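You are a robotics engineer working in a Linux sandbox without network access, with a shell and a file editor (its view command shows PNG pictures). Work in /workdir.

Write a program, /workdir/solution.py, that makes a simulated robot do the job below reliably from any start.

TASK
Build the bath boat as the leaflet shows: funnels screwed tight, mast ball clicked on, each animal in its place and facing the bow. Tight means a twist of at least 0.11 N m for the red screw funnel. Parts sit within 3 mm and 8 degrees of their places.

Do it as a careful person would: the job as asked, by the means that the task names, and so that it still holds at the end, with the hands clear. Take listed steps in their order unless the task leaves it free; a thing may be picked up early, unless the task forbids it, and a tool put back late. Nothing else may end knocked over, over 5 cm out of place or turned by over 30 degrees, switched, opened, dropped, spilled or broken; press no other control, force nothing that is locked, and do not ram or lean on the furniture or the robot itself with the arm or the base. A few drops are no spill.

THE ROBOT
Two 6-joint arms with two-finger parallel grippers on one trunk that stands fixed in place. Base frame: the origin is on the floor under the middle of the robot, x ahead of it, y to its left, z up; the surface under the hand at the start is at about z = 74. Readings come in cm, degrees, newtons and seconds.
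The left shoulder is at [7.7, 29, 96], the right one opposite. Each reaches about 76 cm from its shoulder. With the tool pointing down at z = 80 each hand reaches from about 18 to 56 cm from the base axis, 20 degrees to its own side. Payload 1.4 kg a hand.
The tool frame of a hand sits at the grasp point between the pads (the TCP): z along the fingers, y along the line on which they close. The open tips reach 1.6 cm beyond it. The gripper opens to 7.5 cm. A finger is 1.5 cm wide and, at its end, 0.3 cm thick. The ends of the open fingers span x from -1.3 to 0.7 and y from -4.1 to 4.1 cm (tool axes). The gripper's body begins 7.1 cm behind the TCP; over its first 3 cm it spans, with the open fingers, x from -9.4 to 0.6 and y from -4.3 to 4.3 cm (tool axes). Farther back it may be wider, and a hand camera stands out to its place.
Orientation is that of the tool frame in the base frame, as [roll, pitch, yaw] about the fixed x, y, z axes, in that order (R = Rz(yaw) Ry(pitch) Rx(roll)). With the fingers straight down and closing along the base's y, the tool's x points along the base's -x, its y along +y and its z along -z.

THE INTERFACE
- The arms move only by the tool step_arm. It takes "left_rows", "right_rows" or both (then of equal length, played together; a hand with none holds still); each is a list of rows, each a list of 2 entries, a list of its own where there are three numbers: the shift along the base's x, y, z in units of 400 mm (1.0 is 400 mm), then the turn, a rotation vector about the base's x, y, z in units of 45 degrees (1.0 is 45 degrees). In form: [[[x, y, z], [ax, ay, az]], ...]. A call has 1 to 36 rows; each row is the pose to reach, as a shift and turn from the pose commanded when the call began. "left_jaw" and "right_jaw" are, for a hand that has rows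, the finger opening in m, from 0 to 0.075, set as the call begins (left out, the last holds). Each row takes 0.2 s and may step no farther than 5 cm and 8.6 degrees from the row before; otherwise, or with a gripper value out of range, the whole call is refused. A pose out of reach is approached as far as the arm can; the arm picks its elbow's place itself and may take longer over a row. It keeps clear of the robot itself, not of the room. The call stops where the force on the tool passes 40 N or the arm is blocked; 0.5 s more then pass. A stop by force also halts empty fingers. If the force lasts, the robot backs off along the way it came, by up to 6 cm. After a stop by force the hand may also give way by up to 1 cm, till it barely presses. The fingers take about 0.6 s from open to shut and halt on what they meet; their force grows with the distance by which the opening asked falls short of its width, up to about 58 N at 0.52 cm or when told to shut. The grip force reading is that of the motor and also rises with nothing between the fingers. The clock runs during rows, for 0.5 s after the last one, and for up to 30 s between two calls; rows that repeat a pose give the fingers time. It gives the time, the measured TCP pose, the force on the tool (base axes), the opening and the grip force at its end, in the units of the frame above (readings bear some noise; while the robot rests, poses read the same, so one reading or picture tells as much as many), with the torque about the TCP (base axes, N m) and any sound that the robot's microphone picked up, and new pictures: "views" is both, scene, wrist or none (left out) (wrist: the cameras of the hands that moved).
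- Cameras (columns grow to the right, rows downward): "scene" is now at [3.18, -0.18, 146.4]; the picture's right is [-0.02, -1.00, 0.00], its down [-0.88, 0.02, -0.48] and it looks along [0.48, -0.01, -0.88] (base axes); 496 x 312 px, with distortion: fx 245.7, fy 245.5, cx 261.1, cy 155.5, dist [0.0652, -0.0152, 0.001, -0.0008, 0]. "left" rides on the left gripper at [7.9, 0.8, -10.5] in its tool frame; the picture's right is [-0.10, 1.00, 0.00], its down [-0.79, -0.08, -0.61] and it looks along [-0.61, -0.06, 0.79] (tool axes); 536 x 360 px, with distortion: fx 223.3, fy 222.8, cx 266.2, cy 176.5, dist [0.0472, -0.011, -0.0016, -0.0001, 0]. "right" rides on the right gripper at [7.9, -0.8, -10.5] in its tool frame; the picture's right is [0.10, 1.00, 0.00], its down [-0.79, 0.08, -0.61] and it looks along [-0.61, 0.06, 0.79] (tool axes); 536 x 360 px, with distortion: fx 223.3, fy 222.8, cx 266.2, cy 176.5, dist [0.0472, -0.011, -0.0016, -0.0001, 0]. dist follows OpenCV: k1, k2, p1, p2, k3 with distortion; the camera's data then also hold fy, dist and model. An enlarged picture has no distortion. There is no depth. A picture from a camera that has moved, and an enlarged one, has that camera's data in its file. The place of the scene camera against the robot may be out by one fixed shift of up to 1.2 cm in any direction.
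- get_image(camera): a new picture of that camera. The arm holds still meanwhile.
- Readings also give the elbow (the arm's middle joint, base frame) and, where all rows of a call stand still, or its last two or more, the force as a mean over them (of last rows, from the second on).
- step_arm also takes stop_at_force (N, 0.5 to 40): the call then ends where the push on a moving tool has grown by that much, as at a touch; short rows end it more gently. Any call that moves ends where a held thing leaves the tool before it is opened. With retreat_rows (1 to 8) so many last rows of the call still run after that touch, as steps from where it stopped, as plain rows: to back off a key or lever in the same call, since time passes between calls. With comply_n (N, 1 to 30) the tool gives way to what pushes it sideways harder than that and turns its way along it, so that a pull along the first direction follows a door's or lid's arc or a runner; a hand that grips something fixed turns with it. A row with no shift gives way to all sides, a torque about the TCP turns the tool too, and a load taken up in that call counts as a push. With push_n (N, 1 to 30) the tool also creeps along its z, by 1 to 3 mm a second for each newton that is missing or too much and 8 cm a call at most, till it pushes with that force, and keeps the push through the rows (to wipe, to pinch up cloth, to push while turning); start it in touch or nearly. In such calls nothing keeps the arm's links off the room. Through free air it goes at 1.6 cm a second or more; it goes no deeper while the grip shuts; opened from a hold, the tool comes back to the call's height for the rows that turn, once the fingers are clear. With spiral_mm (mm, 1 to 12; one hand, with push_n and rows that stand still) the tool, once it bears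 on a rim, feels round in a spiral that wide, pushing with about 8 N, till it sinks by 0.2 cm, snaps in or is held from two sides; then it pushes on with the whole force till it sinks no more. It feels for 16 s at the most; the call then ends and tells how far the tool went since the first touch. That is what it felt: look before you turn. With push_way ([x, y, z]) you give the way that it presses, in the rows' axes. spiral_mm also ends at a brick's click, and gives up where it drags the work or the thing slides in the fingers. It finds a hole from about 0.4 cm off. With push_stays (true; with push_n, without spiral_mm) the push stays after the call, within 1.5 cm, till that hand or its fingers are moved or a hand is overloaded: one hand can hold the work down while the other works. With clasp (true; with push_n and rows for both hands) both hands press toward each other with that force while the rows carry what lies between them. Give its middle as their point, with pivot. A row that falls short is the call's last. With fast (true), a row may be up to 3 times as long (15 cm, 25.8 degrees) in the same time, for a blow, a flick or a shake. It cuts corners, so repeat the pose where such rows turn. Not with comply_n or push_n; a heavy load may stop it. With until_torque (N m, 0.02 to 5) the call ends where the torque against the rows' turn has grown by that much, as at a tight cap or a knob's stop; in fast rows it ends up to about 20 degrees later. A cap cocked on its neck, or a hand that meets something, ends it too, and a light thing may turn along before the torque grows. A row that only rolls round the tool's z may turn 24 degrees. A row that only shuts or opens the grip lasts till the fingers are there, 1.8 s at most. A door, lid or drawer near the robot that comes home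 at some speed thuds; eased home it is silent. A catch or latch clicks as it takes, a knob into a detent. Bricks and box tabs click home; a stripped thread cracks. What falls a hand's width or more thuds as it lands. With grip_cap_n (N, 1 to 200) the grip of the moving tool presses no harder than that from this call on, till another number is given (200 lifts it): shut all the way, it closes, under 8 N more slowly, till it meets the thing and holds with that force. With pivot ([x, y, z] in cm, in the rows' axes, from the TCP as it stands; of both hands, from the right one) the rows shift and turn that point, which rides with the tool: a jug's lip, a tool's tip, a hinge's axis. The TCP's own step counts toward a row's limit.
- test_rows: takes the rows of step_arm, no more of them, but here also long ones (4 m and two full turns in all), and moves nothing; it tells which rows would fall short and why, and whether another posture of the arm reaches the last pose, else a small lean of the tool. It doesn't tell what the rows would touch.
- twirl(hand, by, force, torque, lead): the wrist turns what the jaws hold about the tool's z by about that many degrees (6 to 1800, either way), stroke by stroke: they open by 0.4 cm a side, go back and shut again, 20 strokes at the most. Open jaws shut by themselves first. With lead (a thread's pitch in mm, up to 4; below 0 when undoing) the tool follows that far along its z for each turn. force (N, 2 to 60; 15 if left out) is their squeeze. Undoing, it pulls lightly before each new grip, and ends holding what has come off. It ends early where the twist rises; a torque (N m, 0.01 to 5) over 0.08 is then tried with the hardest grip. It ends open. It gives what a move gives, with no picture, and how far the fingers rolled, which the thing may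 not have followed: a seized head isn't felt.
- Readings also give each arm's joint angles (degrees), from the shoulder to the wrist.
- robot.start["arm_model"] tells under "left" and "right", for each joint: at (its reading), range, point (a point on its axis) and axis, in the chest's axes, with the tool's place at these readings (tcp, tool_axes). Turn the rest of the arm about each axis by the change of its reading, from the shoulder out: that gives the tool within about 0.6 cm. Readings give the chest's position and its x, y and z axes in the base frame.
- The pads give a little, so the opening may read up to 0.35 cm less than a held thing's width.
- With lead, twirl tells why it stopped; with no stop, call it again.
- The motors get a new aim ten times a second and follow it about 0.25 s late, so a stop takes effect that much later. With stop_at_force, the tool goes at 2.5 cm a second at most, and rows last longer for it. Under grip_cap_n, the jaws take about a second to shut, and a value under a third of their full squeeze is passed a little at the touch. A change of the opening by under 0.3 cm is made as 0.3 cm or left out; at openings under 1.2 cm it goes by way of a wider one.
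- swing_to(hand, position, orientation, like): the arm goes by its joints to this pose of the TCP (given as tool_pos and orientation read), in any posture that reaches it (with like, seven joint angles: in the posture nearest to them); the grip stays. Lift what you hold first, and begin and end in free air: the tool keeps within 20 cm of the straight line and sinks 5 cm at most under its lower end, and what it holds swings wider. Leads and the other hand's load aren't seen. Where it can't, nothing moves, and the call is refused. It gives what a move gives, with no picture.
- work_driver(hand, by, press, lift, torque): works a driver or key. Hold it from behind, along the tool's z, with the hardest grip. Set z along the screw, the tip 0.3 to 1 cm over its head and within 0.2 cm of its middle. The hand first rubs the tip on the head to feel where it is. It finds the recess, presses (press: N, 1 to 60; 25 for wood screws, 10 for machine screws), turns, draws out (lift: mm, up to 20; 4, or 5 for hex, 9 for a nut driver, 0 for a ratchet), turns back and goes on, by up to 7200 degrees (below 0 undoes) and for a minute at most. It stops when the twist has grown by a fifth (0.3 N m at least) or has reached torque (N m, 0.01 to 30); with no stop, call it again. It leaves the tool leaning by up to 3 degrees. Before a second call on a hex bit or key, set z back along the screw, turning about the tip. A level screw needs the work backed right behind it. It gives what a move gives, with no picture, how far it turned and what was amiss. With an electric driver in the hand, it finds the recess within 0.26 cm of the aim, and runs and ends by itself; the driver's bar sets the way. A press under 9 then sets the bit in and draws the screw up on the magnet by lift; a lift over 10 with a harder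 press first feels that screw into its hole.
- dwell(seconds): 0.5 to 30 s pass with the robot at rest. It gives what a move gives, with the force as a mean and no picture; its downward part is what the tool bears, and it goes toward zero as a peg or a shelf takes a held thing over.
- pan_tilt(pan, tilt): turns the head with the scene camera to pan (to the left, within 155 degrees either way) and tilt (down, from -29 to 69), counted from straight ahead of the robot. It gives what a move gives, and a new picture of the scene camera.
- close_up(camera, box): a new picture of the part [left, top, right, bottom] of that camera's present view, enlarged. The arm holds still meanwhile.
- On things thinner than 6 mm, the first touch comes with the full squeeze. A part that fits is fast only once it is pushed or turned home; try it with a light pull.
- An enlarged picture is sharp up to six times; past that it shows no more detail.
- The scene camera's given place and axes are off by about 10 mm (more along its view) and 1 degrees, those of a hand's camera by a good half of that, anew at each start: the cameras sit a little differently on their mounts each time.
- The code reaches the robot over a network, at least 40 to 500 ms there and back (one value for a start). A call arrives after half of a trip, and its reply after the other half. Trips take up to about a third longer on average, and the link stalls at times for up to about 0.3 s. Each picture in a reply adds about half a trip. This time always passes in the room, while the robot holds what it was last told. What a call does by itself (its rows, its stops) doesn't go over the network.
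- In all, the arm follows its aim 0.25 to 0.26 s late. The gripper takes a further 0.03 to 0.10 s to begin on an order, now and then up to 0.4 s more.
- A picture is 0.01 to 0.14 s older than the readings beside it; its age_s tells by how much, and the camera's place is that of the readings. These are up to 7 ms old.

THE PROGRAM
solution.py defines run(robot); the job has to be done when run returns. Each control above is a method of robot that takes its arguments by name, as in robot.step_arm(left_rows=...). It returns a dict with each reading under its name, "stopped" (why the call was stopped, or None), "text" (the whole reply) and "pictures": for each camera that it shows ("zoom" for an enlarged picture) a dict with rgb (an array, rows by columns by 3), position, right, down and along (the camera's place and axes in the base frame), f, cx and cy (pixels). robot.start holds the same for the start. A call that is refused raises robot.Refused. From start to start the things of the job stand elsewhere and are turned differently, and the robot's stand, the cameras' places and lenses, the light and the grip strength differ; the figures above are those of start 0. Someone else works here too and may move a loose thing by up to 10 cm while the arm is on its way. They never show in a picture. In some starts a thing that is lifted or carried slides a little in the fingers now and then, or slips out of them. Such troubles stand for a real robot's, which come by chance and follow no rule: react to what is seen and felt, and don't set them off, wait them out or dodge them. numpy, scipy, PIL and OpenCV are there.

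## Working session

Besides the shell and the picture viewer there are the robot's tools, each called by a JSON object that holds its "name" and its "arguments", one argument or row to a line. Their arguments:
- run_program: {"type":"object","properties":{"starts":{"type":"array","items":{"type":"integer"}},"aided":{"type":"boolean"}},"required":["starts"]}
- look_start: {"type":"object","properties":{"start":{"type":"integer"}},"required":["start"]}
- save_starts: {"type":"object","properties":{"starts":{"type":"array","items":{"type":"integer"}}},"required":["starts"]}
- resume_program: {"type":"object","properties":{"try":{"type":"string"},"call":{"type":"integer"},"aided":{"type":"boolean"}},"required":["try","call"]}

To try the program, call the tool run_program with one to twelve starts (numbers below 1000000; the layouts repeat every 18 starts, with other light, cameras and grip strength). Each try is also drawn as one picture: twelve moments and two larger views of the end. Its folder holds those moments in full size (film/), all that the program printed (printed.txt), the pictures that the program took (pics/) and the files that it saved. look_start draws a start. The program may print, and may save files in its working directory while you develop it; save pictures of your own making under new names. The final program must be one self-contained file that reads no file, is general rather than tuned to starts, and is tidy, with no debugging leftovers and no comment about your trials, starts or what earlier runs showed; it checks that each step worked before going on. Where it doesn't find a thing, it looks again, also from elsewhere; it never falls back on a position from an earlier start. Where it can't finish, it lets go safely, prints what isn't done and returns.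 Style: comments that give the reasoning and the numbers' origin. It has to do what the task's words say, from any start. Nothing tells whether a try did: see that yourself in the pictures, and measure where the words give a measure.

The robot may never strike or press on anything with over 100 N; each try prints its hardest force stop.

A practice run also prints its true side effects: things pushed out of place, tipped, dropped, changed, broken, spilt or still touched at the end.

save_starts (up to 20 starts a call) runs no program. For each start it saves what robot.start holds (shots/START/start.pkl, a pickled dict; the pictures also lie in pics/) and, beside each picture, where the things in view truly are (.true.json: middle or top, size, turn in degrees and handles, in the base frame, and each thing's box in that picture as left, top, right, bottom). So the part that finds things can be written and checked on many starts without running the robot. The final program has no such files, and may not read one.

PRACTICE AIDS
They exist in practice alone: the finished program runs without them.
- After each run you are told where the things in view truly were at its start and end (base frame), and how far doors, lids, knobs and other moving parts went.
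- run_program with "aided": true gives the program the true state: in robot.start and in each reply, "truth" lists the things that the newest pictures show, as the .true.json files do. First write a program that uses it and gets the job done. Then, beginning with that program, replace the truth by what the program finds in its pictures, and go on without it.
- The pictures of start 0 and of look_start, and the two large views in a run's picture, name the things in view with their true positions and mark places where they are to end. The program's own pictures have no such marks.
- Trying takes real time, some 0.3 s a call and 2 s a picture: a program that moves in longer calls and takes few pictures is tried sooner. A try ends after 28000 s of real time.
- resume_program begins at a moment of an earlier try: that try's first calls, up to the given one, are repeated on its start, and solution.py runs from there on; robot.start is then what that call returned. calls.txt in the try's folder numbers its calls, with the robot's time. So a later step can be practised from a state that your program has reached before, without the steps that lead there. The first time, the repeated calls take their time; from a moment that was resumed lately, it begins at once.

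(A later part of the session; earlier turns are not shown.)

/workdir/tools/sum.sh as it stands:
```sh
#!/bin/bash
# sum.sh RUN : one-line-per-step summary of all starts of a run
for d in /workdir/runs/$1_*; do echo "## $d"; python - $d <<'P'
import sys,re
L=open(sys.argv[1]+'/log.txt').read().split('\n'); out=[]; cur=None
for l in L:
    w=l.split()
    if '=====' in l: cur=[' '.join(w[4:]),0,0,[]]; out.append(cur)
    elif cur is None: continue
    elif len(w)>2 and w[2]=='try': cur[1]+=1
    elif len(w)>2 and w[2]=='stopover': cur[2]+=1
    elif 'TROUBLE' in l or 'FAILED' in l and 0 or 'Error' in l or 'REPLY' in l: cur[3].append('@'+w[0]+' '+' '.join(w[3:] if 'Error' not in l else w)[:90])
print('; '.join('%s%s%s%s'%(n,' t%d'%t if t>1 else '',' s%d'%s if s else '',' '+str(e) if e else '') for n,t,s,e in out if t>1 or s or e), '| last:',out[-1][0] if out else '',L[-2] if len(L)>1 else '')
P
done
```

{"name": "run_program", "arguments": {
  "starts": [234,235,236,237,238,239,240,241,242,243,244,245]
}}

```text
start 234: the program ran to its end; ended at 2470 s after 1335 calls; force stops 0; side effects: none; picture: runs/043_start234/film.png
truly, at the start (base frame, cm): blue boat hull middle [51.8, -2.7, 80.1], turned -97.0 degrees; steel ballast bar middle [49.9, 30.5, 74.8], turned -75.0 degrees; red paddle wheel middle [24.3, 23.5, 76.1], turned 135.0 degrees; cream boat deck middle [28.9, -2.5, 75.4], turned 102.0 degrees; white boat cabin middle [48.1, 40.9, 76.0], turned 56.0 degrees; green cabin roof middle [36.1, 32.1, 74.5], turned -123.0 degrees; brown boat mast middle [43.3, -48.2, 80.3], turned -65.0 degrees; striped lifebuoy middle [33.2, -48.1, 74.6], turned 124.0 degrees; striped lifebuoy middle [39.0, -42.7, 74.6], turned 176.0 degrees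; yellow pennant middle [49.4, -34.1, 75.5], turned -26.0 degrees; giraffe body middle [49.1, -25.3, 77.4], turned -117.0 degrees; giraffe head middle [23.9, -24.6, 75.8], turned -31.0 degrees; lion body middle [33.7, -29.8, 76.3], turned -132.0 degrees; lion head middle [22.2, -31.6, 75.8], turned -106.0 degrees; fox body middle [45.3, -41.5, 76.3], turned -164.0 degrees; fox head middle [66.9, -38.8, 75.7], turned 4.0 degrees
truly, at the end (base frame, cm): blue boat hull middle [35.1, 0.1, 80.1], turned -99.0 degrees; red paddle wheel middle [37.3, 14.5, 77.3], turned -98.0 degrees; cream boat deck middle [34.8, -2.1, 79.9], turned -98.0 degrees; white boat cabin middle [36.0, 5.2, 81.9], turned -99.0 degrees; green cabin roof middle [36.0, 5.2, 84.4], turned 81.0 degrees; brown boat mast middle [34.1, -6.9, 85.2], turned 3.0 degrees; striped lifebuoy middle [34.2, -6.9, 81.1], turned 102.0 degrees; striped lifebuoy middle [34.1, -7.1, 82.3], turned -161.0 degrees; yellow pennant middle [34.3, -5.5, 88.9], turned -98.0 degrees; giraffe body middle [33.4, -11.6, 82.3], turned 172.0 degrees; giraffe head middle [33.4, -12.0, 86.7], turned -99.0 degrees; lion body middle [32.1, -1.8, 81.2], turned -8.0 degrees; lion head middle [32.0, -2.0, 84.5], turned -98.0 degrees; fox body middle [37.6, -2.6, 81.2], turned -98.0 degrees; fox head middle [37.6, -3.1, 84.4], turned -98.0 degrees; red screw funnel middle [36.3, 8.0, 86.7], turned 29.0 degrees
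Looking and trying again, since the lion body isn't where it was.
BUILT

start 235: the program ran to its end; ended at 2506 s after 1412 calls; force stops 0; side effects: none; picture: runs/043_start235/film.png
truly, at the start (base frame, cm): blue boat hull middle [64.5, -5.6, 80.1], turned 11.0 degrees; steel ballast bar middle [60.0, 19.1, 74.8], turned 126.0 degrees; red paddle wheel middle [49.1, 41.6, 76.1], turned 153.0 degrees; cream boat deck middle [35.4, -7.0, 75.4], turned -91.0 degrees; white boat cabin middle [37.1, 18.9, 76.0], turned -28.0 degrees; green cabin roof middle [50.2, 23.2, 74.5], turned -130.0 degrees; brown boat mast middle [32.4, -33.8, 80.3], turned -82.0 degrees; striped lifebuoy middle [36.1, -44.2, 74.6], turned 106.0 degrees; yellow pennant middle [51.4, -24.5, 75.5], turned 179.0 degrees; giraffe head middle [47.2, -49.6, 75.8], turned -119.0 degrees; lion body middle [71.9, -22.8, 76.3], turned -42.0 degrees; lion head middle [44.1, -39.5, 75.8], turned -35.0 degrees; fox body middle [44.5, -25.1, 76.3], turned -58.0 degrees; fox head middle [51.6, 11.4, 75.7], turned 6.0 degrees; red screw funnel middle [45.5, 7.9, 75.8], turned -110.0 degrees; red screw funnel middle [62.1, 39.0, 75.8], turned -22.0 degrees
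truly, at the end (base frame, cm): blue boat hull middle [34.3, -3.9, 80.1], turned -96.0 degrees; red paddle wheel middle [35.7, 10.5, 77.3], turned 84.0 degrees; cream boat deck middle [34.0, -6.2, 79.9], turned -96.0 degrees; white boat cabin middle [34.8, 1.3, 81.9], turned -96.0 degrees; green cabin roof middle [34.9, 1.3, 84.4], turned 84.0 degrees; brown boat mast middle [33.5, -10.9, 85.2], turned -40.0 degrees; striped lifebuoy middle [33.6, -10.8, 81.1], turned 83.0 degrees; striped lifebuoy middle [33.5, -11.0, 82.3], turned 129.0 degrees; yellow pennant middle [33.7, -9.5, 88.9], turned -96.0 degrees; giraffe body middle [33.0, -15.8, 82.3], turned -5.0 degrees; giraffe head middle [32.9, -16.2, 86.7], turned -95.0 degrees; lion body middle [31.3, -6.0, 81.2], turned 174.0 degrees; lion head middle [31.3, -6.1, 84.5], turned -95.0 degrees; fox body middle [36.8, -6.5, 81.2], turned -95.0 degrees; fox head middle [36.8, -7.0, 84.4], turned -95.0 degrees; red screw funnel middle [34.6, -1.4, 86.7], turned -58.0 degrees
Looking and trying again, since the left arm stopped short (stopped in row 13 (left hand): the held thing left the tool; the commanded pose is now the measured one).
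Looking and trying again, since something has been moved.
Looking and trying again, since the pennant doesn't point aft.
BUILT

start 236: the program ran to its end; ended at 2549 s after 1342 calls; force stops 0; side effects: none; picture: runs/043_start236/film.png
truly, at the start (base frame, cm): blue boat hull middle [51.8, -6.9, 80.1], turned -94.0 degrees; steel ballast bar middle [27.6, 24.1, 74.8], turned -97.0 degrees; red paddle wheel middle [54.2, 29.1, 76.1], turned -40.0 degrees; cream boat deck middle [35.4, -5.9, 75.4], turned -82.0 degrees; white boat cabin middle [33.8, 32.5, 76.0], turned -16.0 degrees; green cabin roof middle [37.1, 21.5, 74.5], turned 35.0 degrees; brown boat mast middle [39.4, -37.2, 80.3], turned -83.0 degrees; striped lifebuoy middle [38.8, -43.4, 74.6], turned 113.0 degrees; striped lifebuoy middle [66.0, -27.5, 74.6], turned -107.0 degrees; yellow pennant middle [37.1, -31.1, 75.5], turned -140.0 degrees; giraffe body middle [45.5, -45.0, 77.4], turned -128.0 degrees; giraffe head middle [48.1, -57.9, 75.8], turned 165.0 degrees; lion body middle [48.4, -28.3, 76.3], turned 144.0 degrees; lion head middle [68.5, -35.1, 75.8], turned 3.0 degrees; fox body middle [51.2, -34.5, 76.3], turned 91.0 degrees; fox head middle [28.6, -41.1, 75.7], turned 52.0 degrees
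truly, at the end (base frame, cm): blue boat hull middle [35.5, -1.2, 80.1], turned -96.0 degrees; red paddle wheel middle [37.0, 13.3, 77.3], turned -96.0 degrees; cream boat deck middle [35.2, -3.4, 79.9], turned -96.0 degrees; white boat cabin middle [36.1, 4.0, 81.9], turned -96.0 degrees; green cabin roof middle [36.1, 4.0, 84.4], turned -96.0 degrees; brown boat mast middle [34.8, -8.3, 85.2], turned -28.0 degrees; striped lifebuoy middle [34.9, -8.2, 81.1], turned 166.0 degrees; striped lifebuoy middle [34.7, -8.2, 82.3], turned -67.0 degrees; yellow pennant middle [34.8, -6.9, 88.9], turned -93.0 degrees; giraffe body middle [34.2, -13.1, 82.3], turned 174.0 degrees; giraffe head middle [34.2, -13.6, 86.7], turned -97.0 degrees; lion body middle [32.5, -3.2, 81.2], turned -5.0 degrees; lion head middle [32.5, -3.4, 84.5], turned -96.0 degrees; fox body middle [38.1, -3.8, 81.2], turned -6.0 degrees; fox head middle [38.0, -4.3, 84.4], turned -97.0 degrees; red screw funnel middle [35.7, 1.4, 86.7], turned 69.0 degrees
Looking and trying again, since the pennant doesn't point aft.
BUILT

start 237: the program ran to its end; ended at 2499 s after 1510 calls; force stops 0; side effects: none; picture: runs/043_start237/film.png
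truly, at the start (base frame, cm): blue boat hull middle [60.9, -5.7, 80.1], turned -82.0 degrees; steel ballast bar middle [65.2, 35.8, 74.8], turned 32.0 degrees; red paddle wheel middle [64.0, 25.9, 76.1], turned -119.0 degrees; cream boat deck middle [43.2, -6.0, 75.4], turned -83.0 degrees; white boat cabin middle [54.8, 41.0, 76.0], turned -131.0 degrees; green cabin roof middle [52.1, 20.6, 74.5], turned 102.0 degrees; brown boat mast middle [51.6, -41.7, 80.3], turned -116.0 degrees; striped lifebuoy middle [47.1, -24.8, 74.6], turned -173.0 degrees; striped lifebuoy middle [71.0, -46.4, 74.6], turned -52.0 degrees; yellow pennant middle [39.1, -43.1, 75.5], turned 54.0 degrees; giraffe body middle [54.0, -36.4, 77.4], turned -10.0 degrees; giraffe head middle [73.5, -33.0, 75.8], turned 20.0 degrees; lion body middle [63.3, -31.3, 76.3], turned -92.0 degrees; lion head middle [55.0, -30.3, 75.8], turned -4.0 degrees; fox body middle [40.6, -29.8, 76.3], turned -96.0 degrees; fox head middle [49.3, -30.0, 75.7], turned 175.0 degrees
truly, at the end (base frame, cm): blue boat hull middle [38.2, -0.9, 80.1], turned -104.0 degrees; red paddle wheel middle [41.6, 13.2, 77.3], turned 76.0 degrees; cream boat deck middle [37.6, -3.1, 79.9], turned -104.0 degrees; white boat cabin middle [39.5, 4.1, 81.9], turned 76.0 degrees; green cabin roof middle [39.5, 4.1, 84.4], turned 76.0 degrees; brown boat mast middle [36.4, -7.8, 85.2], turned -176.0 degrees; striped lifebuoy middle [36.3, -7.8, 81.1], turned 77.0 degrees; striped lifebuoy middle [36.5, -7.9, 82.3], turned 106.0 degrees; yellow pennant middle [36.7, -6.4, 88.9], turned -104.0 degrees; giraffe body middle [35.2, -12.6, 82.3], turned -14.0 degrees; giraffe head middle [35.2, -13.0, 86.7], turned -104.0 degrees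; lion body middle [34.8, -2.5, 81.2], turned -104.0 degrees; lion head middle [34.8, -2.7, 84.5], turned -104.0 degrees; fox body middle [40.3, -3.9, 81.2], turned -105.0 degrees; fox head middle [40.2, -4.4, 84.4], turned -105.0 degrees; red screw funnel middle [40.1, 6.8, 86.7], turned 166.0 degrees
Looking and trying again, since the fingers missed the mast.
Looking and trying again, since something has been moved.
Looking and trying again, since the boat has been moved.
BUILT

start 238: the program ran to its end; ended at 2204 s after 1357 calls; force stops 0; side effects: none; picture: runs/043_start238/film.png
truly, at the start (base frame, cm): blue boat hull middle [64.1, 3.7, 80.1], turned -180.0 degrees; steel ballast bar middle [68.1, 32.7, 74.8], turned 60.0 degrees; red paddle wheel middle [33.9, 26.0, 76.1], turned -10.0 degrees; cream boat deck middle [38.8, 5.0, 75.4], turned -90.0 degrees; white boat cabin middle [60.1, 24.2, 76.0], turned -25.0 degrees; green cabin roof middle [49.4, 39.8, 74.5], turned -65.0 degrees; brown boat mast middle [37.2, -20.9, 80.3], turned -104.0 degrees; striped lifebuoy middle [35.7, -35.4, 74.6], turned -80.0 degrees; striped lifebuoy middle [52.6, -31.2, 74.6], turned -163.0 degrees; yellow pennant middle [61.3, -40.1, 75.5], turned 52.0 degrees; giraffe body middle [49.8, -10.4, 77.4], turned -150.0 degrees; giraffe head middle [44.0, -22.4, 75.8], turned -167.0 degrees; lion body middle [50.2, -43.5, 76.3], turned -132.0 degrees; lion head middle [45.4, -15.8, 75.8], turned -169.0 degrees; fox body middle [62.4, -9.2, 76.3], turned -78.0 degrees; fox head middle [61.4, -16.6, 75.7], turned -100.0 degrees
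truly, at the end (base frame, cm): blue boat hull middle [36.3, -0.9, 80.1], turned -99.0 degrees; red paddle wheel middle [38.7, 13.5, 77.3], turned -99.0 degrees; cream boat deck middle [36.0, -3.2, 79.9], turned -99.0 degrees; white boat cabin middle [37.1, 4.2, 81.9], turned -99.0 degrees; green cabin roof middle [37.2, 4.3, 84.4], turned -99.0 degrees; brown boat mast middle [35.3, -8.0, 85.2], turned -81.0 degrees; striped lifebuoy middle [35.2, -8.0, 81.1], turned -87.0 degrees; striped lifebuoy middle [35.3, -8.0, 82.3], turned 114.0 degrees; yellow pennant middle [35.5, -6.7, 88.9], turned -99.0 degrees; giraffe body middle [34.6, -12.8, 82.3], turned 172.0 degrees; giraffe head middle [34.5, -13.2, 86.7], turned -98.0 degrees; lion body middle [33.2, -2.9, 81.2], turned -9.0 degrees; lion head middle [33.2, -3.0, 84.5], turned -97.0 degrees; fox body middle [38.8, -3.8, 81.2], turned -98.0 degrees; fox head middle [38.7, -4.3, 84.4], turned -98.0 degrees; red screw funnel middle [37.6, 6.9, 86.7], turned 134.0 degrees
Looking and trying again, since the lion body is out of reach.
Looking and trying again, since the lion body is out of reach.
Looking and trying again, since the lion body has shifted too far in the fingers.
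BUILT

start 239: the program ran to its end; ended at 2967 s after 1652 calls; force stops 0; side effects: none; picture: runs/043_start239/film.png
truly, at the start (base frame, cm): blue boat hull middle [52.9, 5.1, 80.1], turned -91.0 degrees; steel ballast bar middle [35.3, 24.9, 74.8], turned 69.0 degrees; red paddle wheel middle [36.4, 34.7, 76.1], turned -117.0 degrees; cream boat deck middle [38.0, 5.0, 75.4], turned -87.0 degrees; white boat cabin middle [64.3, 19.5, 76.0], turned 102.0 degrees; green cabin roof middle [57.2, 32.1, 74.5], turned 80.0 degrees; brown boat mast middle [32.5, -23.5, 80.3], turned -77.0 degrees; striped lifebuoy middle [59.0, -29.3, 74.6], turned -159.0 degrees; striped lifebuoy middle [56.8, -18.2, 74.6], turned 106.0 degrees; yellow pennant middle [39.6, -36.6, 75.5], turned 158.0 degrees; giraffe body middle [66.6, 2.9, 77.4], turned 78.0 degrees; giraffe head middle [63.8, -19.8, 75.8], turned -74.0 degrees; lion body middle [48.5, -31.5, 76.3], turned -162.0 degrees; lion head middle [70.1, -3.8, 75.8], turned 159.0 degrees; fox body middle [37.5, -12.9, 76.3], turned -115.0 degrees; fox head middle [39.2, -18.8, 75.7], turned 162.0 degrees
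truly, at the end (base frame, cm): blue boat hull middle [35.1, 6.0, 80.1], turned -94.0 degrees; red paddle wheel middle [36.2, 20.4, 77.3], turned 86.0 degrees; cream boat deck middle [35.0, 3.7, 79.9], turned -94.0 degrees; white boat cabin middle [35.5, 11.2, 81.9], turned 86.0 degrees; green cabin roof middle [35.4, 11.2, 84.4], turned 86.0 degrees; brown boat mast middle [34.7, -1.0, 85.2], turned -47.0 degrees; striped lifebuoy middle [34.6, -1.1, 82.3], turned -132.0 degrees; striped lifebuoy middle [34.8, -1.1, 81.1], turned 129.0 degrees; yellow pennant middle [34.9, 0.3, 88.9], turned -94.0 degrees; giraffe body middle [34.4, -5.9, 82.3], turned -3.0 degrees; giraffe head middle [34.5, -6.3, 86.7], turned -93.0 degrees; lion body middle [32.3, 3.7, 81.2], turned 87.0 degrees; lion head middle [32.3, 3.6, 84.5], turned -93.0 degrees; fox body middle [37.8, 3.4, 81.2], turned -93.0 degrees; fox head middle [37.7, 2.9, 84.4], turned -93.0 degrees; red screw funnel middle [35.6, 13.9, 86.7], turned -63.0 degrees
Looking and trying again, since a funnel doesn't get tight.
Looking and trying again, since the lion body doesn't find its place.
BUILT

start 240: the program ran to its end; ended at 2555 s after 1470 calls; force stops 0; side effects: none; picture: runs/043_start240/film.png
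truly, at the start (base frame, cm): blue boat hull middle [68.9, -3.7, 80.1], turned 5.0 degrees; steel ballast bar middle [45.8, 17.7, 74.8], turned 117.0 degrees; red paddle wheel middle [34.8, 21.2, 76.1], turned -168.0 degrees; cream boat deck middle [37.6, -1.2, 75.4], turned -87.0 degrees; white boat cabin middle [49.4, 32.9, 76.0], turned 6.0 degrees; green cabin roof middle [61.6, 25.9, 74.5], turned 60.0 degrees; brown boat mast middle [54.8, -41.4, 80.3], turned -116.0 degrees; striped lifebuoy middle [68.4, -39.7, 74.6], turned 166.0 degrees; striped lifebuoy middle [43.0, -26.0, 74.6], turned 90.0 degrees; yellow pennant middle [43.8, -33.3, 75.5], turned 24.0 degrees; giraffe body middle [50.0, -52.6, 77.4], turned -162.0 degrees; giraffe head middle [36.3, -28.2, 75.8], turned 119.0 degrees; lion body middle [56.4, -27.6, 76.3], turned 6.0 degrees; lion head middle [56.9, -48.6, 75.8], turned -34.0 degrees; fox body middle [76.3, -27.2, 76.3], turned -169.0 degrees; fox head middle [67.7, -23.6, 75.7], turned -79.0 degrees
truly, at the end (base frame, cm): blue boat hull middle [34.6, -1.1, 80.1], turned -95.0 degrees; red paddle wheel middle [35.6, 13.4, 77.3], turned 86.0 degrees; cream boat deck middle [34.5, -3.3, 79.9], turned -94.0 degrees; white boat cabin middle [35.0, 4.1, 81.9], turned -94.0 degrees; green cabin roof middle [35.1, 4.1, 84.4], turned 85.0 degrees; brown boat mast middle [34.1, -8.1, 85.2], turned -57.0 degrees; striped lifebuoy middle [34.2, -8.1, 82.3], turned -171.0 degrees; striped lifebuoy middle [34.0, -8.1, 81.1], turned 42.0 degrees; yellow pennant middle [34.3, -6.7, 88.9], turned -98.0 degrees; giraffe body middle [33.7, -13.0, 82.3], turned -95.0 degrees; giraffe head middle [33.7, -13.4, 86.7], turned -95.0 degrees;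 lion body middle [31.7, -3.2, 81.2], turned -4.0 degrees; lion head middle [31.7, -3.3, 84.5], turned -94.0 degrees; fox body middle [37.2, -3.7, 81.2], turned 86.0 degrees; fox head middle [37.2, -4.2, 84.4], turned -94.0 degrees; red screw funnel middle [34.8, 1.4, 86.7], turned 149.0 degrees
Looking and trying again, since the buoy isn't where it was.
BUILT

start 241: the program ran to its end; ended at 2963 s after 1550 calls; force stops 0; side effects: none; picture: runs/043_start241/film.png
truly, at the start (base frame, cm): blue boat hull middle [54.1, 4.8, 80.1], turned -90.0 degrees; steel ballast bar middle [38.0, 29.5, 74.8], turned -2.0 degrees; red paddle wheel middle [33.1, 39.3, 76.1], turned -7.0 degrees; cream boat deck middle [37.3, 5.0, 75.4], turned -90.0 degrees; white boat cabin middle [52.7, 30.1, 76.0], turned 138.0 degrees; green cabin roof middle [56.2, 56.1, 74.5], turned 72.0 degrees; brown boat mast middle [47.2, -28.7, 80.3], turned -119.0 degrees; striped lifebuoy middle [40.4, -18.1, 74.6], turned 140.0 degrees; striped lifebuoy middle [71.3, 4.6, 74.6], turned 93.0 degrees; yellow pennant middle [71.0, -14.1, 75.5], turned 78.0 degrees; giraffe body middle [46.8, -20.7, 77.4], turned 146.0 degrees; giraffe head middle [68.7, -35.6, 75.8], turned 81.0 degrees; lion body middle [40.5, -26.7, 76.3], turned -21.0 degrees; lion head middle [57.0, -24.8, 75.8], turned -137.0 degrees; fox body middle [50.3, -34.6, 76.3], turned -19.0 degrees; fox head middle [31.6, -26.4, 75.7], turned -147.0 degrees
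truly, at the end (base frame, cm): blue boat hull middle [33.7, -0.8, 80.1], turned -96.0 degrees; red paddle wheel middle [35.1, 13.6, 77.3], turned -96.0 degrees; cream boat deck middle [33.5, -3.1, 79.9], turned -96.0 degrees; white boat cabin middle [34.3, 4.4, 81.9], turned 84.0 degrees; green cabin roof middle [34.3, 4.4, 84.4], turned -96.0 degrees; brown boat mast middle [32.9, -7.9, 85.2], turned -80.0 degrees; striped lifebuoy middle [32.9, -7.8, 81.1], turned 55.0 degrees; striped lifebuoy middle [32.8, -8.0, 82.3], turned -67.0 degrees; yellow pennant middle [33.1, -6.5, 88.9], turned -98.0 degrees; giraffe body middle [32.5, -12.7, 82.3], turned 84.0 degrees; giraffe head middle [32.5, -13.1, 86.7], turned -94.0 degrees; lion body middle [30.7, -2.8, 81.2], turned -6.0 degrees; lion head middle [30.7, -3.0, 84.5], turned -96.0 degrees; fox body middle [36.2, -3.5, 81.2], turned -96.0 degrees; fox head middle [36.2, -4.0, 84.4], turned -96.0 degrees; red screw funnel middle [34.6, 7.1, 86.7], turned -76.0 degrees
Looking and trying again, since the ballast doesn't find its place.
BUILT

start 242: the program ran to its end; ended at 2475 s after 1333 calls; force stops 0; side effects: none; picture: runs/043_start242/film.png
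truly, at the start (base frame, cm): blue boat hull middle [64.3, 2.7, 80.1], turned -2.0 degrees; steel ballast bar middle [54.9, 38.0, 74.8], turned 69.0 degrees; red paddle wheel middle [27.6, 27.8, 76.1], turned 56.0 degrees; cream boat deck middle [32.5, 2.8, 75.4], turned -89.0 degrees; white boat cabin middle [38.8, 43.5, 76.0], turned 27.0 degrees; green cabin roof middle [52.9, 21.6, 74.5], turned -142.0 degrees; brown boat mast middle [37.1, -33.2, 80.3], turned -99.0 degrees; striped lifebuoy middle [32.8, -17.0, 74.6], turned -100.0 degrees; striped lifebuoy middle [31.0, -25.2, 74.6], turned 163.0 degrees; yellow pennant middle [47.4, -30.4, 75.5], turned 130.0 degrees; giraffe body middle [56.1, -8.3, 77.4], turned -39.0 degrees; giraffe head middle [45.0, -18.0, 75.8], turned -173.0 degrees; lion body middle [62.6, -37.0, 76.3], turned 119.0 degrees; lion head middle [55.3, -33.8, 75.8], turned 11.0 degrees; fox body middle [53.3, -15.6, 76.3], turned 30.0 degrees; fox head middle [38.2, -43.1, 75.7], turned -171.0 degrees
truly, at the end (base frame, cm): blue boat hull middle [35.0, 3.3, 80.1], turned -105.0 degrees; red paddle wheel middle [38.7, 17.3, 77.3], turned -105.0 degrees; cream boat deck middle [34.4, 1.1, 79.9], turned -105.0 degrees; white boat cabin middle [36.4, 8.3, 81.9], turned -105.0 degrees; green cabin roof middle [36.4, 8.3, 84.4], turned 75.0 degrees; brown boat mast middle [33.2, -3.5, 85.2], turned -53.0 degrees; striped lifebuoy middle [33.0, -3.5, 82.3], turned -131.0 degrees; striped lifebuoy middle [33.1, -3.4, 81.1], turned 106.0 degrees; yellow pennant middle [33.5, -2.2, 88.9], turned -106.0 degrees; giraffe body middle [31.8, -8.3, 82.3], turned 165.0 degrees; giraffe head middle [31.7, -8.6, 86.7], turned -105.0 degrees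; lion body middle [31.7, 1.8, 81.2], turned -105.0 degrees; lion head middle [31.6, 1.6, 84.5], turned -106.0 degrees; fox body middle [37.0, 0.2, 81.2], turned 74.0 degrees; fox head middle [36.8, -0.3, 84.4], turned -107.0 degrees; red screw funnel middle [35.7, 5.7, 86.7], turned 174.0 degrees
Looking and trying again, since the wheel isn't where it was.
BUILT

start 243: the program ran to its end; ended at 877 s after 487 calls; force stops 0; side effects: none; picture: runs/043_start243/film.png
truly, at the start (base frame, cm): blue boat hull middle [53.8, -16.2, 80.1], turned -90.0 degrees; steel ballast bar middle [34.9, 6.5, 74.8], turned -162.0 degrees; red paddle wheel middle [49.4, 8.1, 76.1], turned 105.0 degrees; cream boat deck middle [37.0, -14.8, 75.4], turned -88.0 degrees; white boat cabin middle [45.6, 25.2, 76.0], turned -104.0 degrees; green cabin roof middle [36.3, 18.3, 74.5], turned 97.0 degrees; brown boat mast middle [42.2, -52.1, 80.3], turned -76.0 degrees; striped lifebuoy middle [60.2, -61.1, 74.6], turned -62.0 degrees; striped lifebuoy middle [47.8, -43.6, 74.6], turned -2.0 degrees; yellow pennant middle [59.0, -39.7, 75.5], turned 80.0 degrees; giraffe body middle [40.9, -35.2, 77.4], turned -103.0 degrees; giraffe head middle [67.7, -9.1, 75.8], turned 48.0 degrees; lion body middle [47.8, -51.2, 76.3], turned 176.0 degrees; lion head middle [66.3, -24.5, 75.8], turned 80.0 degrees; fox body middle [45.1, -60.0, 76.3], turned 24.0 degrees; fox head middle [55.0, -45.7, 75.7], turned 9.0 degrees
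truly, at the end (base frame, cm): blue boat hull middle [34.3, -14.6, 80.1], turned -91.0 degrees; steel ballast bar middle [34.3, -18.2, 75.3], turned 89.0 degrees; red paddle wheel middle [34.4, 0.0, 77.3], turned 89.0 degrees; cream boat deck middle [45.5, -12.9, 77.7], turned -91.0 degrees; white boat cabin middle [45.6, 25.2, 76.0], turned -104.0 degrees; green cabin roof middle [36.3, 18.3, 74.5], turned 97.0 degrees; brown boat mast middle [42.2, -52.1, 80.3], turned -76.0 degrees; striped lifebuoy middle [60.2, -61.1, 74.6], turned -62.0 degrees; striped lifebuoy middle [47.8, -43.6, 74.6], turned -2.0 degrees; yellow pennant middle [59.0, -39.7, 75.5], turned 80.0 degrees; giraffe body middle [40.9, -35.2, 77.4], turned -103.0 degrees; giraffe head middle [67.7, -9.1, 75.8], turned 48.0 degrees; lion body middle [47.8, -51.2, 76.3], turned 176.0 degrees; lion head middle [66.3, -24.5, 75.8], turned 80.0 degrees; fox body middle [45.1, -60.0, 76.3], turned 24.0 degrees; fox head middle [55.0, -45.7, 75.7], turned 9.0 degrees
Looking and trying again, since the right arm stopped short (stopped in row 9 (right hand): the held thing left the tool; the commanded pose is now the measured one).
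Looking and trying again, since the deck is out of reach.
Looking and trying again, since the deck is out of reach.
Looking and trying again, since the deck is out of reach.
Looking and trying again, since the deck is out of reach.
Looking and trying again, since the deck is out of reach.
Looking and trying again, since the deck is out of reach.
Looking and trying again, since the deck is out of reach.
FAILED ['deck'] the fingers don't get round the deck

start 244: the program ran to its end; ended at 2992 s after 1514 calls; force stops 0; side effects: none; picture: runs/043_start244/film.png
truly, at the start (base frame, cm): blue boat hull middle [64.3, -9.7, 80.1], turned 21.0 degrees; steel ballast bar middle [59.3, 29.6, 74.8], turned -169.0 degrees; red paddle wheel middle [41.4, 30.6, 76.1], turned 85.0 degrees; cream boat deck middle [32.9, -0.5, 75.4], turned -85.0 degrees; white boat cabin middle [48.5, 7.7, 76.0], turned -159.0 degrees; green cabin roof middle [51.3, 19.4, 74.5], turned -1.0 degrees; brown boat mast middle [41.7, -45.7, 80.3], turned -127.0 degrees; striped lifebuoy middle [34.7, -21.9, 74.6], turned 31.0 degrees; striped lifebuoy middle [34.7, -43.6, 74.6], turned -17.0 degrees; giraffe body middle [41.1, -27.1, 77.4], turned 123.0 degrees; giraffe head middle [26.1, -25.1, 75.8], turned 17.0 degrees; lion body middle [56.0, -30.8, 76.3], turned 77.0 degrees; lion head middle [41.3, -21.3, 75.8], turned 66.0 degrees; fox body middle [48.8, -27.6, 76.3], turned -75.0 degrees; red screw funnel middle [49.1, 26.7, 75.8], turned 5.0 degrees; red screw funnel middle [28.0, 22.6, 75.8], turned -34.0 degrees
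truly, at the end (base frame, cm): blue boat hull middle [35.3, -0.1, 80.1], turned -99.0 degrees; red paddle wheel middle [37.5, 14.2, 77.3], turned -99.0 degrees; cream boat deck middle [34.9, -2.3, 79.9], turned -100.0 degrees; white boat cabin middle [36.2, 5.0, 81.9], turned 80.0 degrees; green cabin roof middle [36.2, 5.1, 84.4], turned -100.0 degrees; brown boat mast middle [34.1, -7.0, 85.2], turned -77.0 degrees; striped lifebuoy middle [34.0, -7.0, 81.1], turned 51.0 degrees; striped lifebuoy middle [34.1, -7.1, 82.3], turned 157.0 degrees; yellow pennant middle [34.3, -5.6, 88.9], turned -99.0 degrees; giraffe body middle [33.3, -11.8, 82.3], turned 80.0 degrees; giraffe head middle [33.2, -12.2, 86.7], turned -100.0 degrees; lion body middle [32.1, -1.9, 81.2], turned -10.0 degrees; lion head middle [32.1, -2.1, 84.5], turned -101.0 degrees; fox body middle [37.7, -2.8, 81.2], turned 170.0 degrees; fox head middle [37.7, -3.4, 84.4], turned -100.0 degrees; red screw funnel middle [36.6, 7.7, 86.7], turned 54.0 degrees
Looking and trying again, since a funnel doesn't get tight.
BUILT

start 245: the program ran to its end; ended at 2279 s after 1359 calls; force stops 0; side effects: none; picture: runs/043_start245/film.png
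truly, at the start (base frame, cm): blue boat hull middle [66.9, -10.2, 80.1], turned -21.0 degrees; steel ballast bar middle [56.1, 7.7, 74.8], turned 67.0 degrees; red paddle wheel middle [33.9, 24.3, 76.1], turned 51.0 degrees; cream boat deck middle [41.4, -7.2, 75.4], turned -91.0 degrees; white boat cabin middle [52.4, 34.9, 76.0], turned -166.0 degrees; green cabin roof middle [47.4, 16.3, 74.5], turned -20.0 degrees; brown boat mast middle [51.0, -48.0, 80.3], turned -129.0 degrees; striped lifebuoy middle [40.9, -25.9, 74.6], turned -2.0 degrees; striped lifebuoy middle [40.4, -33.2, 74.6], turned -24.0 degrees; yellow pennant middle [62.6, -45.8, 75.5], turned -37.0 degrees; giraffe body middle [57.9, -33.0, 77.4], turned -88.0 degrees; giraffe head middle [35.7, -51.1, 75.8], turned -49.0 degrees; lion body middle [37.4, -42.2, 76.3], turned -79.0 degrees; lion head middle [71.3, -26.7, 75.8], turned 98.0 degrees; fox body middle [50.8, -31.9, 76.3], turned -145.0 degrees; fox head middle [67.2, -33.6, 75.7], turned -57.0 degrees
truly, at the end (base frame, cm): blue boat hull middle [33.2, -9.3, 80.1], turned -92.0 degrees; red paddle wheel middle [33.7, 5.2, 77.3], turned -92.0 degrees; cream boat deck middle [33.2, -11.5, 79.9], turned -92.0 degrees; white boat cabin middle [33.4, -4.1, 81.9], turned 88.0 degrees; green cabin roof middle [33.4, -4.1, 84.4], turned -92.0 degrees; brown boat mast middle [33.0, -16.2, 85.2], turned -14.0 degrees; striped lifebuoy middle [33.0, -16.2, 82.3], turned -19.0 degrees; striped lifebuoy middle [33.1, -16.3, 81.1], turned -53.0 degrees; yellow pennant middle [33.1, -14.8, 88.9], turned -95.0 degrees; giraffe body middle [32.9, -21.2, 82.3], turned -2.0 degrees; giraffe head middle [32.9, -21.6, 86.7], turned -91.0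 degrees; lion body middle [30.4, -11.5, 81.2], turned 178.0 degrees; lion head middle [30.4, -11.6, 84.5], turned -91.0 degrees; fox body middle [36.0, -11.7, 81.2], turned -92.0 degrees; fox head middle [36.0, -12.2, 84.4], turned -91.0 degrees; red screw funnel middle [33.5, -1.3, 86.7], turned 41.0 degrees
Looking and trying again, since the lion body isn't where it was put.
Looking and trying again, since the fox head isn't where it was.
BUILT
```

```bash
cd /workdir; tools/sum.sh 043 | cut -c1-600; grep -n -E "=====|TROUBLE|grip|inspect|refind|lost|come down|load" runs/043_start243/log.txt | sed -n '/deck/,$p' | tail -110 | cut -c1-220
```

```text
## /workdir/runs/043_start234
buoy t2; ball ['@949 heard: snap']; lion body t2 s1 ["@1028 the lion body isn't where it was"]; lion head s1; fox head t2 s1 | last: end 1335 2470 end, real 3071 s
## /workdir/runs/043_start235
wheel ['@190 the left arm stopped short (stopped in row 13 (left hand): the held thing left the tool; t']; ballast t2 s1; roof ['@405 something has been moved']; buoy s1; ball t2 ['@1047 heard: snap']; lion body s1; lion head s1; end ["@1374 the pennant doesn't point aft"] | last: end 1412 2506 end, real 3121 s
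## /workdir/runs/043_start236
ballast t2; ball s1 ['@985 heard: snap']; lion body s1; lion head s1; end ["@1303 the pennant doesn't point aft"] | last: end 1342 2549 end, real 3158 s
## /workdir/runs/043_start237
ballast t8 s1; cabin t2; mast s1 ['@840 the fingers missed the mast', '@844 something has been moved', '@897 the boat has been moved']; buoy t2 s1; ball ['@1128 heard: snap']; fox body t2; giraffe head s1; lion head s1 | last: end 1510 2499 end, real 3174 s
## /workdir/runs/043_start238
ballast s1; ball ['@987 heard: snap']; lion body s1 ['@1037 the lion body is out of reach', '@1043 the lion body is out of reach', '@1066 the lion body has shifted too far in the fingers']; fox body s1; lion head t2 | last: end 1357 2204 end, real 2863 s
## /workdir/runs/043_start239
ballast t3; cabin s1; funnel s1 ["@902 a funnel doesn't get tight"]; mast t2; ball ['@1147 heard: snap']; giraffe body s1; lion body t13 s1 ["@1308 the lion body doesn't find its place"]; giraffe head s1; lion head s1; fox head s1 | last: end 1652 2966 end, real 3647 s
## /workdir/runs/043_start240
hull s1; ballast t11; buoy ["@925 the buoy isn't where it was"]; ball ['@1058 heard: snap']; lion body s1; fox body s1; giraffe head t2; lion head s1; fox head s1 | last: end 1470 2554 end, real 3175 s
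## /workdir/runs/043_start241
ballast t13 s1 ["@313 the ballast doesn't find its place"]; funnel s1; buoy s1; pennant s1; ball t6 ['@1202 heard: snap']; lion body s1; giraffe head s1 | last: end 1550 2963 end, real 3541 s
## /workdir/runs/043_start242
wheel ["@182 the wheel isn't where it was"]; ballast t5; ball ['@992 heard: snap']; lion body t2 s1; lion head s1 | last: end 1333 2475 end, real 3065 s
## /workdir/runs/043_start243
ballast t7; deck ['@291 the right arm stopped short (stopped in row 9 (right hand): the held thing left the tool; ', '@307 the deck is out of reach', '@322 the deck is out of reach', '@337 the deck is out of reach', '@352 the deck is out of reach', '@399 the deck is out of reach', '@415 the deck is out of reach', '@431 the deck is out of reach', "@486 the fingers don't get round the deck"] | last: deck  487  877 end, real 848 s
## /workdir/runs/043_start244
hull s1; ballast t10 s1; funnel ["@932 a funnel doesn't get tight"]; pennant s1; ball t2 ['@1208 heard: snap']; lion head t2 | last: end 1514 2992 end, real 3647 s
## /workdir/runs/043_start245
ballast t5; ball t2 ['@978 heard: snap']; lion body s1 ["@1090 the lion body isn't where it was put"]; lion head s1; fox head s1 ["@1256 the fox head isn't where it was"] | last: end 1359 2279 end, real 3016 s
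167: 360  581 inspect deck [ 45.44 -12.35  74.  ] 0.15 [ 44.11 -14.76  74.  ] y-89.6 l0.0
169: 366  591 inspect2 deck 0.25 [ 43.9  -13.74  75.41] y-90.6 l18.2 [-0.   -0.31  0.95]
170: 366  591 inspect2 deck 0.40 [44.77 -5.68 78.68] y89.2 l158.4 [ 0.   -0.37 -0.93]
171: 366  591 inspect2 deck 0.31 [45.21 -6.24 78.75] y90.4 l151.3 [ 0.06 -0.48 -0.88]
172: 366  591 inspect2 deck 0.24 [45.27 -7.5  77.78] y83.0 l151.5 [-0.04 -0.48 -0.88]
173: 366  591 inspect2 deck 0.41 [44.77 -5.78 78.69] y89.2 l158.5 [ 0.   -0.37 -0.93]
174: 366  591 inspect2 deck 0.36 [44.26 -6.89 77.74] y89.9 l149.8 [-0.01 -0.5  -0.86]
175: 366  591 inspect2 deck 0.41 [44.77 -5.62 78.69] y89.2 l158.4 [ 0.   -0.37 -0.93]
176: 366  591 inspect2 deck 0.28 [45.03 -6.25 78.67] y90.7 l150.3 [ 0.06 -0.49 -0.87]
177: 366  591 inspect2 deck 0.40 [44.76 -5.1  78.67] y89.3 l158.3 [-0.   -0.37 -0.93]
178: 366  591 inspect2 deck 0.40 [44.77 -6.   78.68] y89.2 l158.6 [ 0.   -0.37 -0.93]
179: 366  591 inspect2 deck 0.34 [44.9  -6.75 78.65] y90.6 l156.8 [ 0.06 -0.39 -0.92]
182: 372  609 lost deck [ 44.4  -13.21  77.89] y-90.7 l169.1 [array([44.21, -8.23, 74.  ]), array([88.48, 10.03, 74.  ]), array([131.07,  -1.35,  74.  ])]
183: 376  621 inspect deck [44.21 -8.23 74.  ] 0.28 [44.07 -7.02 74.  ] y89.9 l0.0
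185: 382  630 inspect2 deck 0.24 [44.22 -7.16 74.18] y88.9 l1.4 [-0.02  0.02  1.  ]
186: 382  630 inspect2 deck 0.17 [ 43.91 -10.76  76.79] y75.1 l173.7 [-0.08 -0.07 -0.99]
187: 382  630 inspect2 deck 0.24 [ 43.58 -10.84  75.51] y110.9 l128.7 [ 0.44  0.65 -0.62]
188: 382  630 inspect2 deck 0.19 [44.48 -7.93 74.46] y95.9 l43.2 [ 0.62 -0.28  0.73]
189: 382  630 inspect2 deck 0.40 [ 44.29 -10.61  76.43] y88.0 l167.6 [ 0.2  -0.07 -0.98]
190: 382  630 inspect2 deck 0.13 [44.37 -8.93 74.23] y102.8 l51.7 [ 0.6  -0.51  0.62]
191: 382  630 inspect2 deck 0.15 [44.43 -8.96 74.31] y101.9 l48.9 [ 0.62 -0.43  0.66]
192: 382  630 inspect2 deck 0.19 [44.41 -9.2  76.7 ] y88.7 l149.9 [ 0.22 -0.45 -0.87]
193: 382  630 inspect2 deck 0.16 [44.7  -8.91 74.15] y105.8 l53.2 [ 0.6  -0.53  0.6 ]
194: 382  630 inspect2 deck 0.48 [44.31 -9.64 77.38] y89.5 l172.5 [ 0.01 -0.13 -0.99]
195: 382  630 inspect2 deck 0.33 [44.68 -8.71 78.49] y89.2 l153.4 [ 0.11 -0.43 -0.89]
198: 388  650 lost deck [ 44.4  -13.21  77.89] y-90.7 l169.1 [array([42.53, -8.36, 74.  ])]
199: 392  662 inspect deck [42.53 -8.36 74.  ] 0.17 [43.03 -9.54 74.  ] y-101.9 l0.0
201: 398  669 inspect2 deck 0.12 [43.27 -9.6  74.69] y-97.8 l4.2 [ 0.07 -0.02  1.  ]
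202: 398  669 inspect2 deck 0.17 [ 42.17 -10.    76.04] y60.9 l168.8 [ 0.02  0.19 -0.98]
203: 398  669 inspect2 deck 0.62 [ 44.97 -12.15  78.81] y-90.3 l153.1 [ 0.03  0.45 -0.89]
204: 398  669 inspect2 deck 0.20 [ 43.99 -10.72  76.9 ] y79.9 l175.3 [ 0.   -0.08 -1.  ]
205: 398  669 inspect2 deck 0.57 [ 43.79 -12.61  76.48] y-93.8 l152.1 [-0.11  0.45 -0.88]
206: 398  669 inspect2 deck 0.32 [44.51 -8.2  78.16] y87.3 l164.9 [ 0.07 -0.25 -0.97]
207: 398  669 inspect2 deck 0.26 [44.   -9.66 77.37] y87.5 l166.6 [ 0.06 -0.22 -0.97]
208: 398  669 inspect2 deck 0.36 [43.91 -9.76 76.72] y87.2 l152.4 [ 0.08 -0.46 -0.89]
209: 398  669 inspect2 deck 0.38 [ 44.03 -10.59  76.95] y86.2 l151.9 [ 0.11 -0.46 -0.88]
210: 398  669 inspect2 deck 0.21 [ 44.49 -10.74  76.72] y81.0 l167.7 [-0.01 -0.21 -0.98]
211: 398  669 inspect2 deck 0.26 [44.22 -9.1  77.36] y88.1 l158.6 [ 0.05 -0.36 -0.93]
212: 399  669 TROUBLE the deck is out of reach
215: 405  688 lost deck [ 44.97 -12.15  78.81] y-90.3 l153.1 [array([ 45.55, -12.35,  74.  ])]
216: 408  696 inspect deck [ 45.55 -12.35  74.  ] 0.09 [ 44.47 -12.34  74.  ] y-91.9 l0.0
218: 414  706 inspect2 deck 0.25 [ 44.39 -12.5   74.81] y-90.9 l15.1 [ 0.   -0.26  0.97]
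219: 414  706 inspect2 deck 0.17 [ 44.11 -11.04  74.86] y-96.2 l33.0 [0.12 0.53 0.84]
220: 414  706 inspect2 deck 0.26 [ 44.19 -11.84  77.82] y-94.4 l160.5 [ 0.04  0.33 -0.94]
221: 414  706 inspect2 deck 0.37 [ 43.36 -11.13  76.15] y-96.1 l151.7 [ 0.12 -0.46 -0.88]
222: 414  706 inspect2 deck 0.21 [43.32 -9.32 77.3 ] y-100.3 l170.3 [ 0.17  0.02 -0.99]
223: 414  706 inspect2 deck 0.41 [ 44.74 -12.87  78.11] y-91.0 l160.4 [-0.03  0.33 -0.94]
224: 414  706 inspect2 deck 0.35 [ 42.81 -11.42  76.26] y79.8 l141.6 [ 0.04  0.62 -0.78]
225: 414  706 inspect2 deck 0.37 [ 44.39 -12.58  78.09] y-91.6 l164.5 [-0.02  0.27 -0.96]
226: 414  706 inspect2 deck 0.72 [ 44.61 -12.74  77.88] y-90.6 l153.5 [-0.01  0.45 -0.9 ]
227: 414  706 inspect2 deck 0.18 [ 44.98 -10.72  77.34] y99.1 l152.3 [ 0.14 -0.44 -0.89]
228: 414  706 inspect2 deck 0.43 [ 44.6  -12.71  78.17] y-91.0 l162.7 [-0.02  0.3  -0.95]
229: 415  706 TROUBLE the deck is out of reach
232: 420  724 lost deck [ 44.61 -12.74  77.88] y-90.6 l153.5 [array([ 45.64, -12.2 ,  74.  ])]
233: 423  732 inspect deck [ 45.64 -12.2   74.  ] 0.32 [ 44.31 -12.87  74.  ] y-90.5 l0.0
235: 429  740 inspect2 deck 0.32 [ 43.85 -12.7   75.54] y-91.0 l13.4 [ 0.01 -0.23  0.97]
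236: 429  740 inspect2 deck 0.24 [ 43.19 -13.01  74.82] y-92.1 l141.8 [ 0.1  -0.61 -0.79]
237: 429  740 inspect2 deck 0.27 [ 43.61 -11.09  76.97] y78.3 l178.1 [-0.    0.03 -1.  ]
238: 429  740 inspect2 deck 0.28 [ 43.69 -10.99  76.95] y78.5 l179.3 [-0.01  0.01 -1.  ]
239: 429  740 inspect2 deck 0.30 [ 44.58 -12.33  76.18] y-94.7 l160.1 [ 0.17  0.29 -0.94]
240: 429  740 inspect2 deck 0.28 [ 43.55 -10.58  77.49] y75.7 l175.2 [-0.08 -0.02 -1.  ]
241: 429  740 inspect2 deck 0.33 [ 44.91 -13.1   76.82] y-91.4 l155.7 [ 0.05  0.41 -0.91]
242: 429  740 inspect2 deck 0.21 [45.49 -8.98 77.08] y88.7 l150.0 [ 0.03 -0.5  -0.87]
243: 429  740 inspect2 deck 0.45 [ 44.69 -12.19  77.96] y-91.5 l153.5 [ 0.03  0.44 -0.9 ]
244: 429  740 inspect2 deck 0.55 [ 44.72 -12.56  78.09] y-90.7 l153.4 [-0.    0.45 -0.89]
245: 429  740 inspect2 deck 0.58 [ 44.75 -12.61  78.05] y-90.6 l153.6 [-0.01  0.45 -0.9 ]
246: 431  740 TROUBLE the deck is out of reach
249: 436  756 lost deck [ 44.75 -12.61  78.05] y-90.6 l153.6 [array([ 45.59, -12.26,  74.  ])]
250: 439  764 inspect deck [ 45.59 -12.26  74.  ] 0.23 [ 44.25 -12.86  74.  ] y-90.4 l0.0
252: 445  772 inspect2 deck 0.20 [ 43.86 -13.04  74.73] y-90.7 l2.3 [ 0.   -0.04  1.  ]
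253: 445  772 inspect2 deck 0.30 [43.11 -9.4  77.21] y68.8 l168.7 [-0.16  0.11 -0.98]
254: 445  772 inspect2 deck 0.17 [44.61 -9.49 77.21] y78.1 l159.7 [-0.13 -0.32 -0.94]
255: 445  772 inspect2 deck 0.16 [ 44.04 -10.25  78.16] y88.8 l153.5 [ 0.01 -0.45 -0.9 ]
256: 445  772 inspect2 deck 0.21 [ 42.87 -10.01  78.47] y63.7 l167.1 [-0.22 -0.04 -0.97]
257: 445  772 inspect2 deck 0.18 [44.55 -8.91 77.39] y79.0 l160.1 [-0.12 -0.32 -0.94]
258: 445  772 inspect2 deck 0.18 [44.87 -9.88 77.26] y78.7 l160.1 [-0.1  -0.33 -0.94]
259: 445  772 inspect2 deck 0.17 [44.93 -9.02 77.17] y83.1 l157.9 [-0.08 -0.37 -0.93]
260: 445  772 inspect2 deck 0.41 [ 43.75 -12.01  78.13] y-92.9 l157.4 [ 0.06  0.38 -0.92]
261: 445  772 inspect2 deck 0.16 [ 44.47 -10.13  78.29] y87.3 l152.1 [-0.   -0.47 -0.88]
262: 445  772 inspect2 deck 0.22 [43.58 -9.64 78.39] y80.1 l167.7 [ 0.02 -0.21 -0.98]
265: 451  788 lost deck [ 44.75 -12.61  78.05] y-90.6 l153.6 [array([48.31,  6.3 , 84.91])]
266: 454  794 inspect deck [48.31  6.3  84.91] 0.05 [46.47  8.08 84.91] y90.4 l0.0
269: 460  802 inspect2 deck 0.04 [46.56  8.33 85.34] y88.9 l2.9 [0.04 0.03 1.  ]
270: 460  802 inspect2 deck 0.20 [46.81 -2.76 80.87] y116.2 l115.7 [ 0.59 -0.68 -0.43]
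271: 460  802 inspect2 deck 0.09 [44.52 -3.8  78.53] y88.2 l46.4 [-0.66  0.3   0.69]
272: 460  802 inspect2 deck 0.14 [44.43 -3.51 78.18] y-109.4 l55.5 [ 0.75 -0.33  0.57]
273: 460  802 inspect2 deck 0.45 [46.03 -3.64 80.85] y89.3 l137.8 [ 0.01 -0.67 -0.74]
274: 460  802 inspect2 deck 0.24 [45.93 -1.23 79.53] y91.9 l126.1 [-0.58 -0.56 -0.59]
275: 460  802 inspect2 deck 0.13 [43.81 -3.36 78.31] y-108.6 l50.4 [ 0.73 -0.24  0.64]
276: 460  802 inspect2 deck 0.17 [44.03 -3.39 78.57] y-103.8 l48.1 [ 0.65 -0.37  0.67]
277: 460  802 inspect2 deck 0.26 [45.76 -2.84 80.38] y-107.9 l129.1 [ 0.68  0.38 -0.63]
278: 460  802 inspect2 deck 0.32 [46.01 -2.81 80.44] y90.7 l134.8 [-0.31 -0.64 -0.7 ]
279: 460  802 inspect2 deck 0.24 [45.79 -1.98 79.55] y91.7 l126.0 [-0.53 -0.61 -0.59]
282: 466  822 lost deck [ 44.75 -12.61  78.05] y-90.6 l153.6 [array([44.2 , -8.63, 74.  ]), array([87.54, 35.8 , 74.  ]), array([89.45, 24.61, 74.  ])]
283: 469  830 inspect deck [44.2  -8.63 74.  ] 0.20 [ 45.03 -11.97  74.  ] y-93.8 l0.0
285: 475  840 inspect2 deck 0.83 [ 43.91 -12.77  76.57] y-90.7 l26.4 [-0.01 -0.45  0.9 ]
286: 475  840 inspect2 deck 0.16 [45.1  -9.2  73.85] y111.2 l56.4 [ 0.59 -0.59  0.55]
287: 475  840 inspect2 deck 0.23 [44.47 -7.98 74.02] y96.7 l44.8 [ 0.69 -0.14  0.71]
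288: 475  840 inspect2 deck 0.21 [ 44.04 -11.54  74.56] y105.2 l129.8 [ 0.65  0.41 -0.64]
289: 475  840 inspect2 deck 0.19 [ 44.43 -12.06  73.93] y107.7 l129.0 [ 0.7   0.34 -0.63]
290: 475  840 inspect2 deck 0.30 [44.32 -8.94 77.15] y87.6 l161.8 [ 0.11 -0.29 -0.95]
291: 475  840 inspect2 deck 0.17 [44.58 -8.82 77.24] y84.0 l165.7 [ 0.07 -0.24 -0.97]
292: 475  840 inspect2 deck 0.31 [ 43.79 -10.19  76.97] y-91.2 l174.5 [-0.06 -0.08 -1.  ]
293: 475  840 inspect2 deck 0.32 [44.75 -8.89 78.38] y88.3 l154.1 [ 0.1  -0.42 -0.9 ]
294: 475  840 inspect2 deck 0.45 [44.37 -9.76 77.44] y88.7 l162.7 [ 0.05 -0.29 -0.95]
295: 475  840 inspect2 deck 0.33 [44.73 -8.96 78.21] y88.6 l154.4 [ 0.09 -0.42 -0.9 ]
296: 482  864 refind deck 0.81 [-0.23 -0.06  0.01] [-0.2 -0.5 -0.2] 25.94
297: 485  870 come down deck [-0.52 -0.37 -1.13]
298: 486  872 come down deck [-0.48 -0.29 -1.11]
299: 486  872 TROUBLE the fingers don't get round the deck
```

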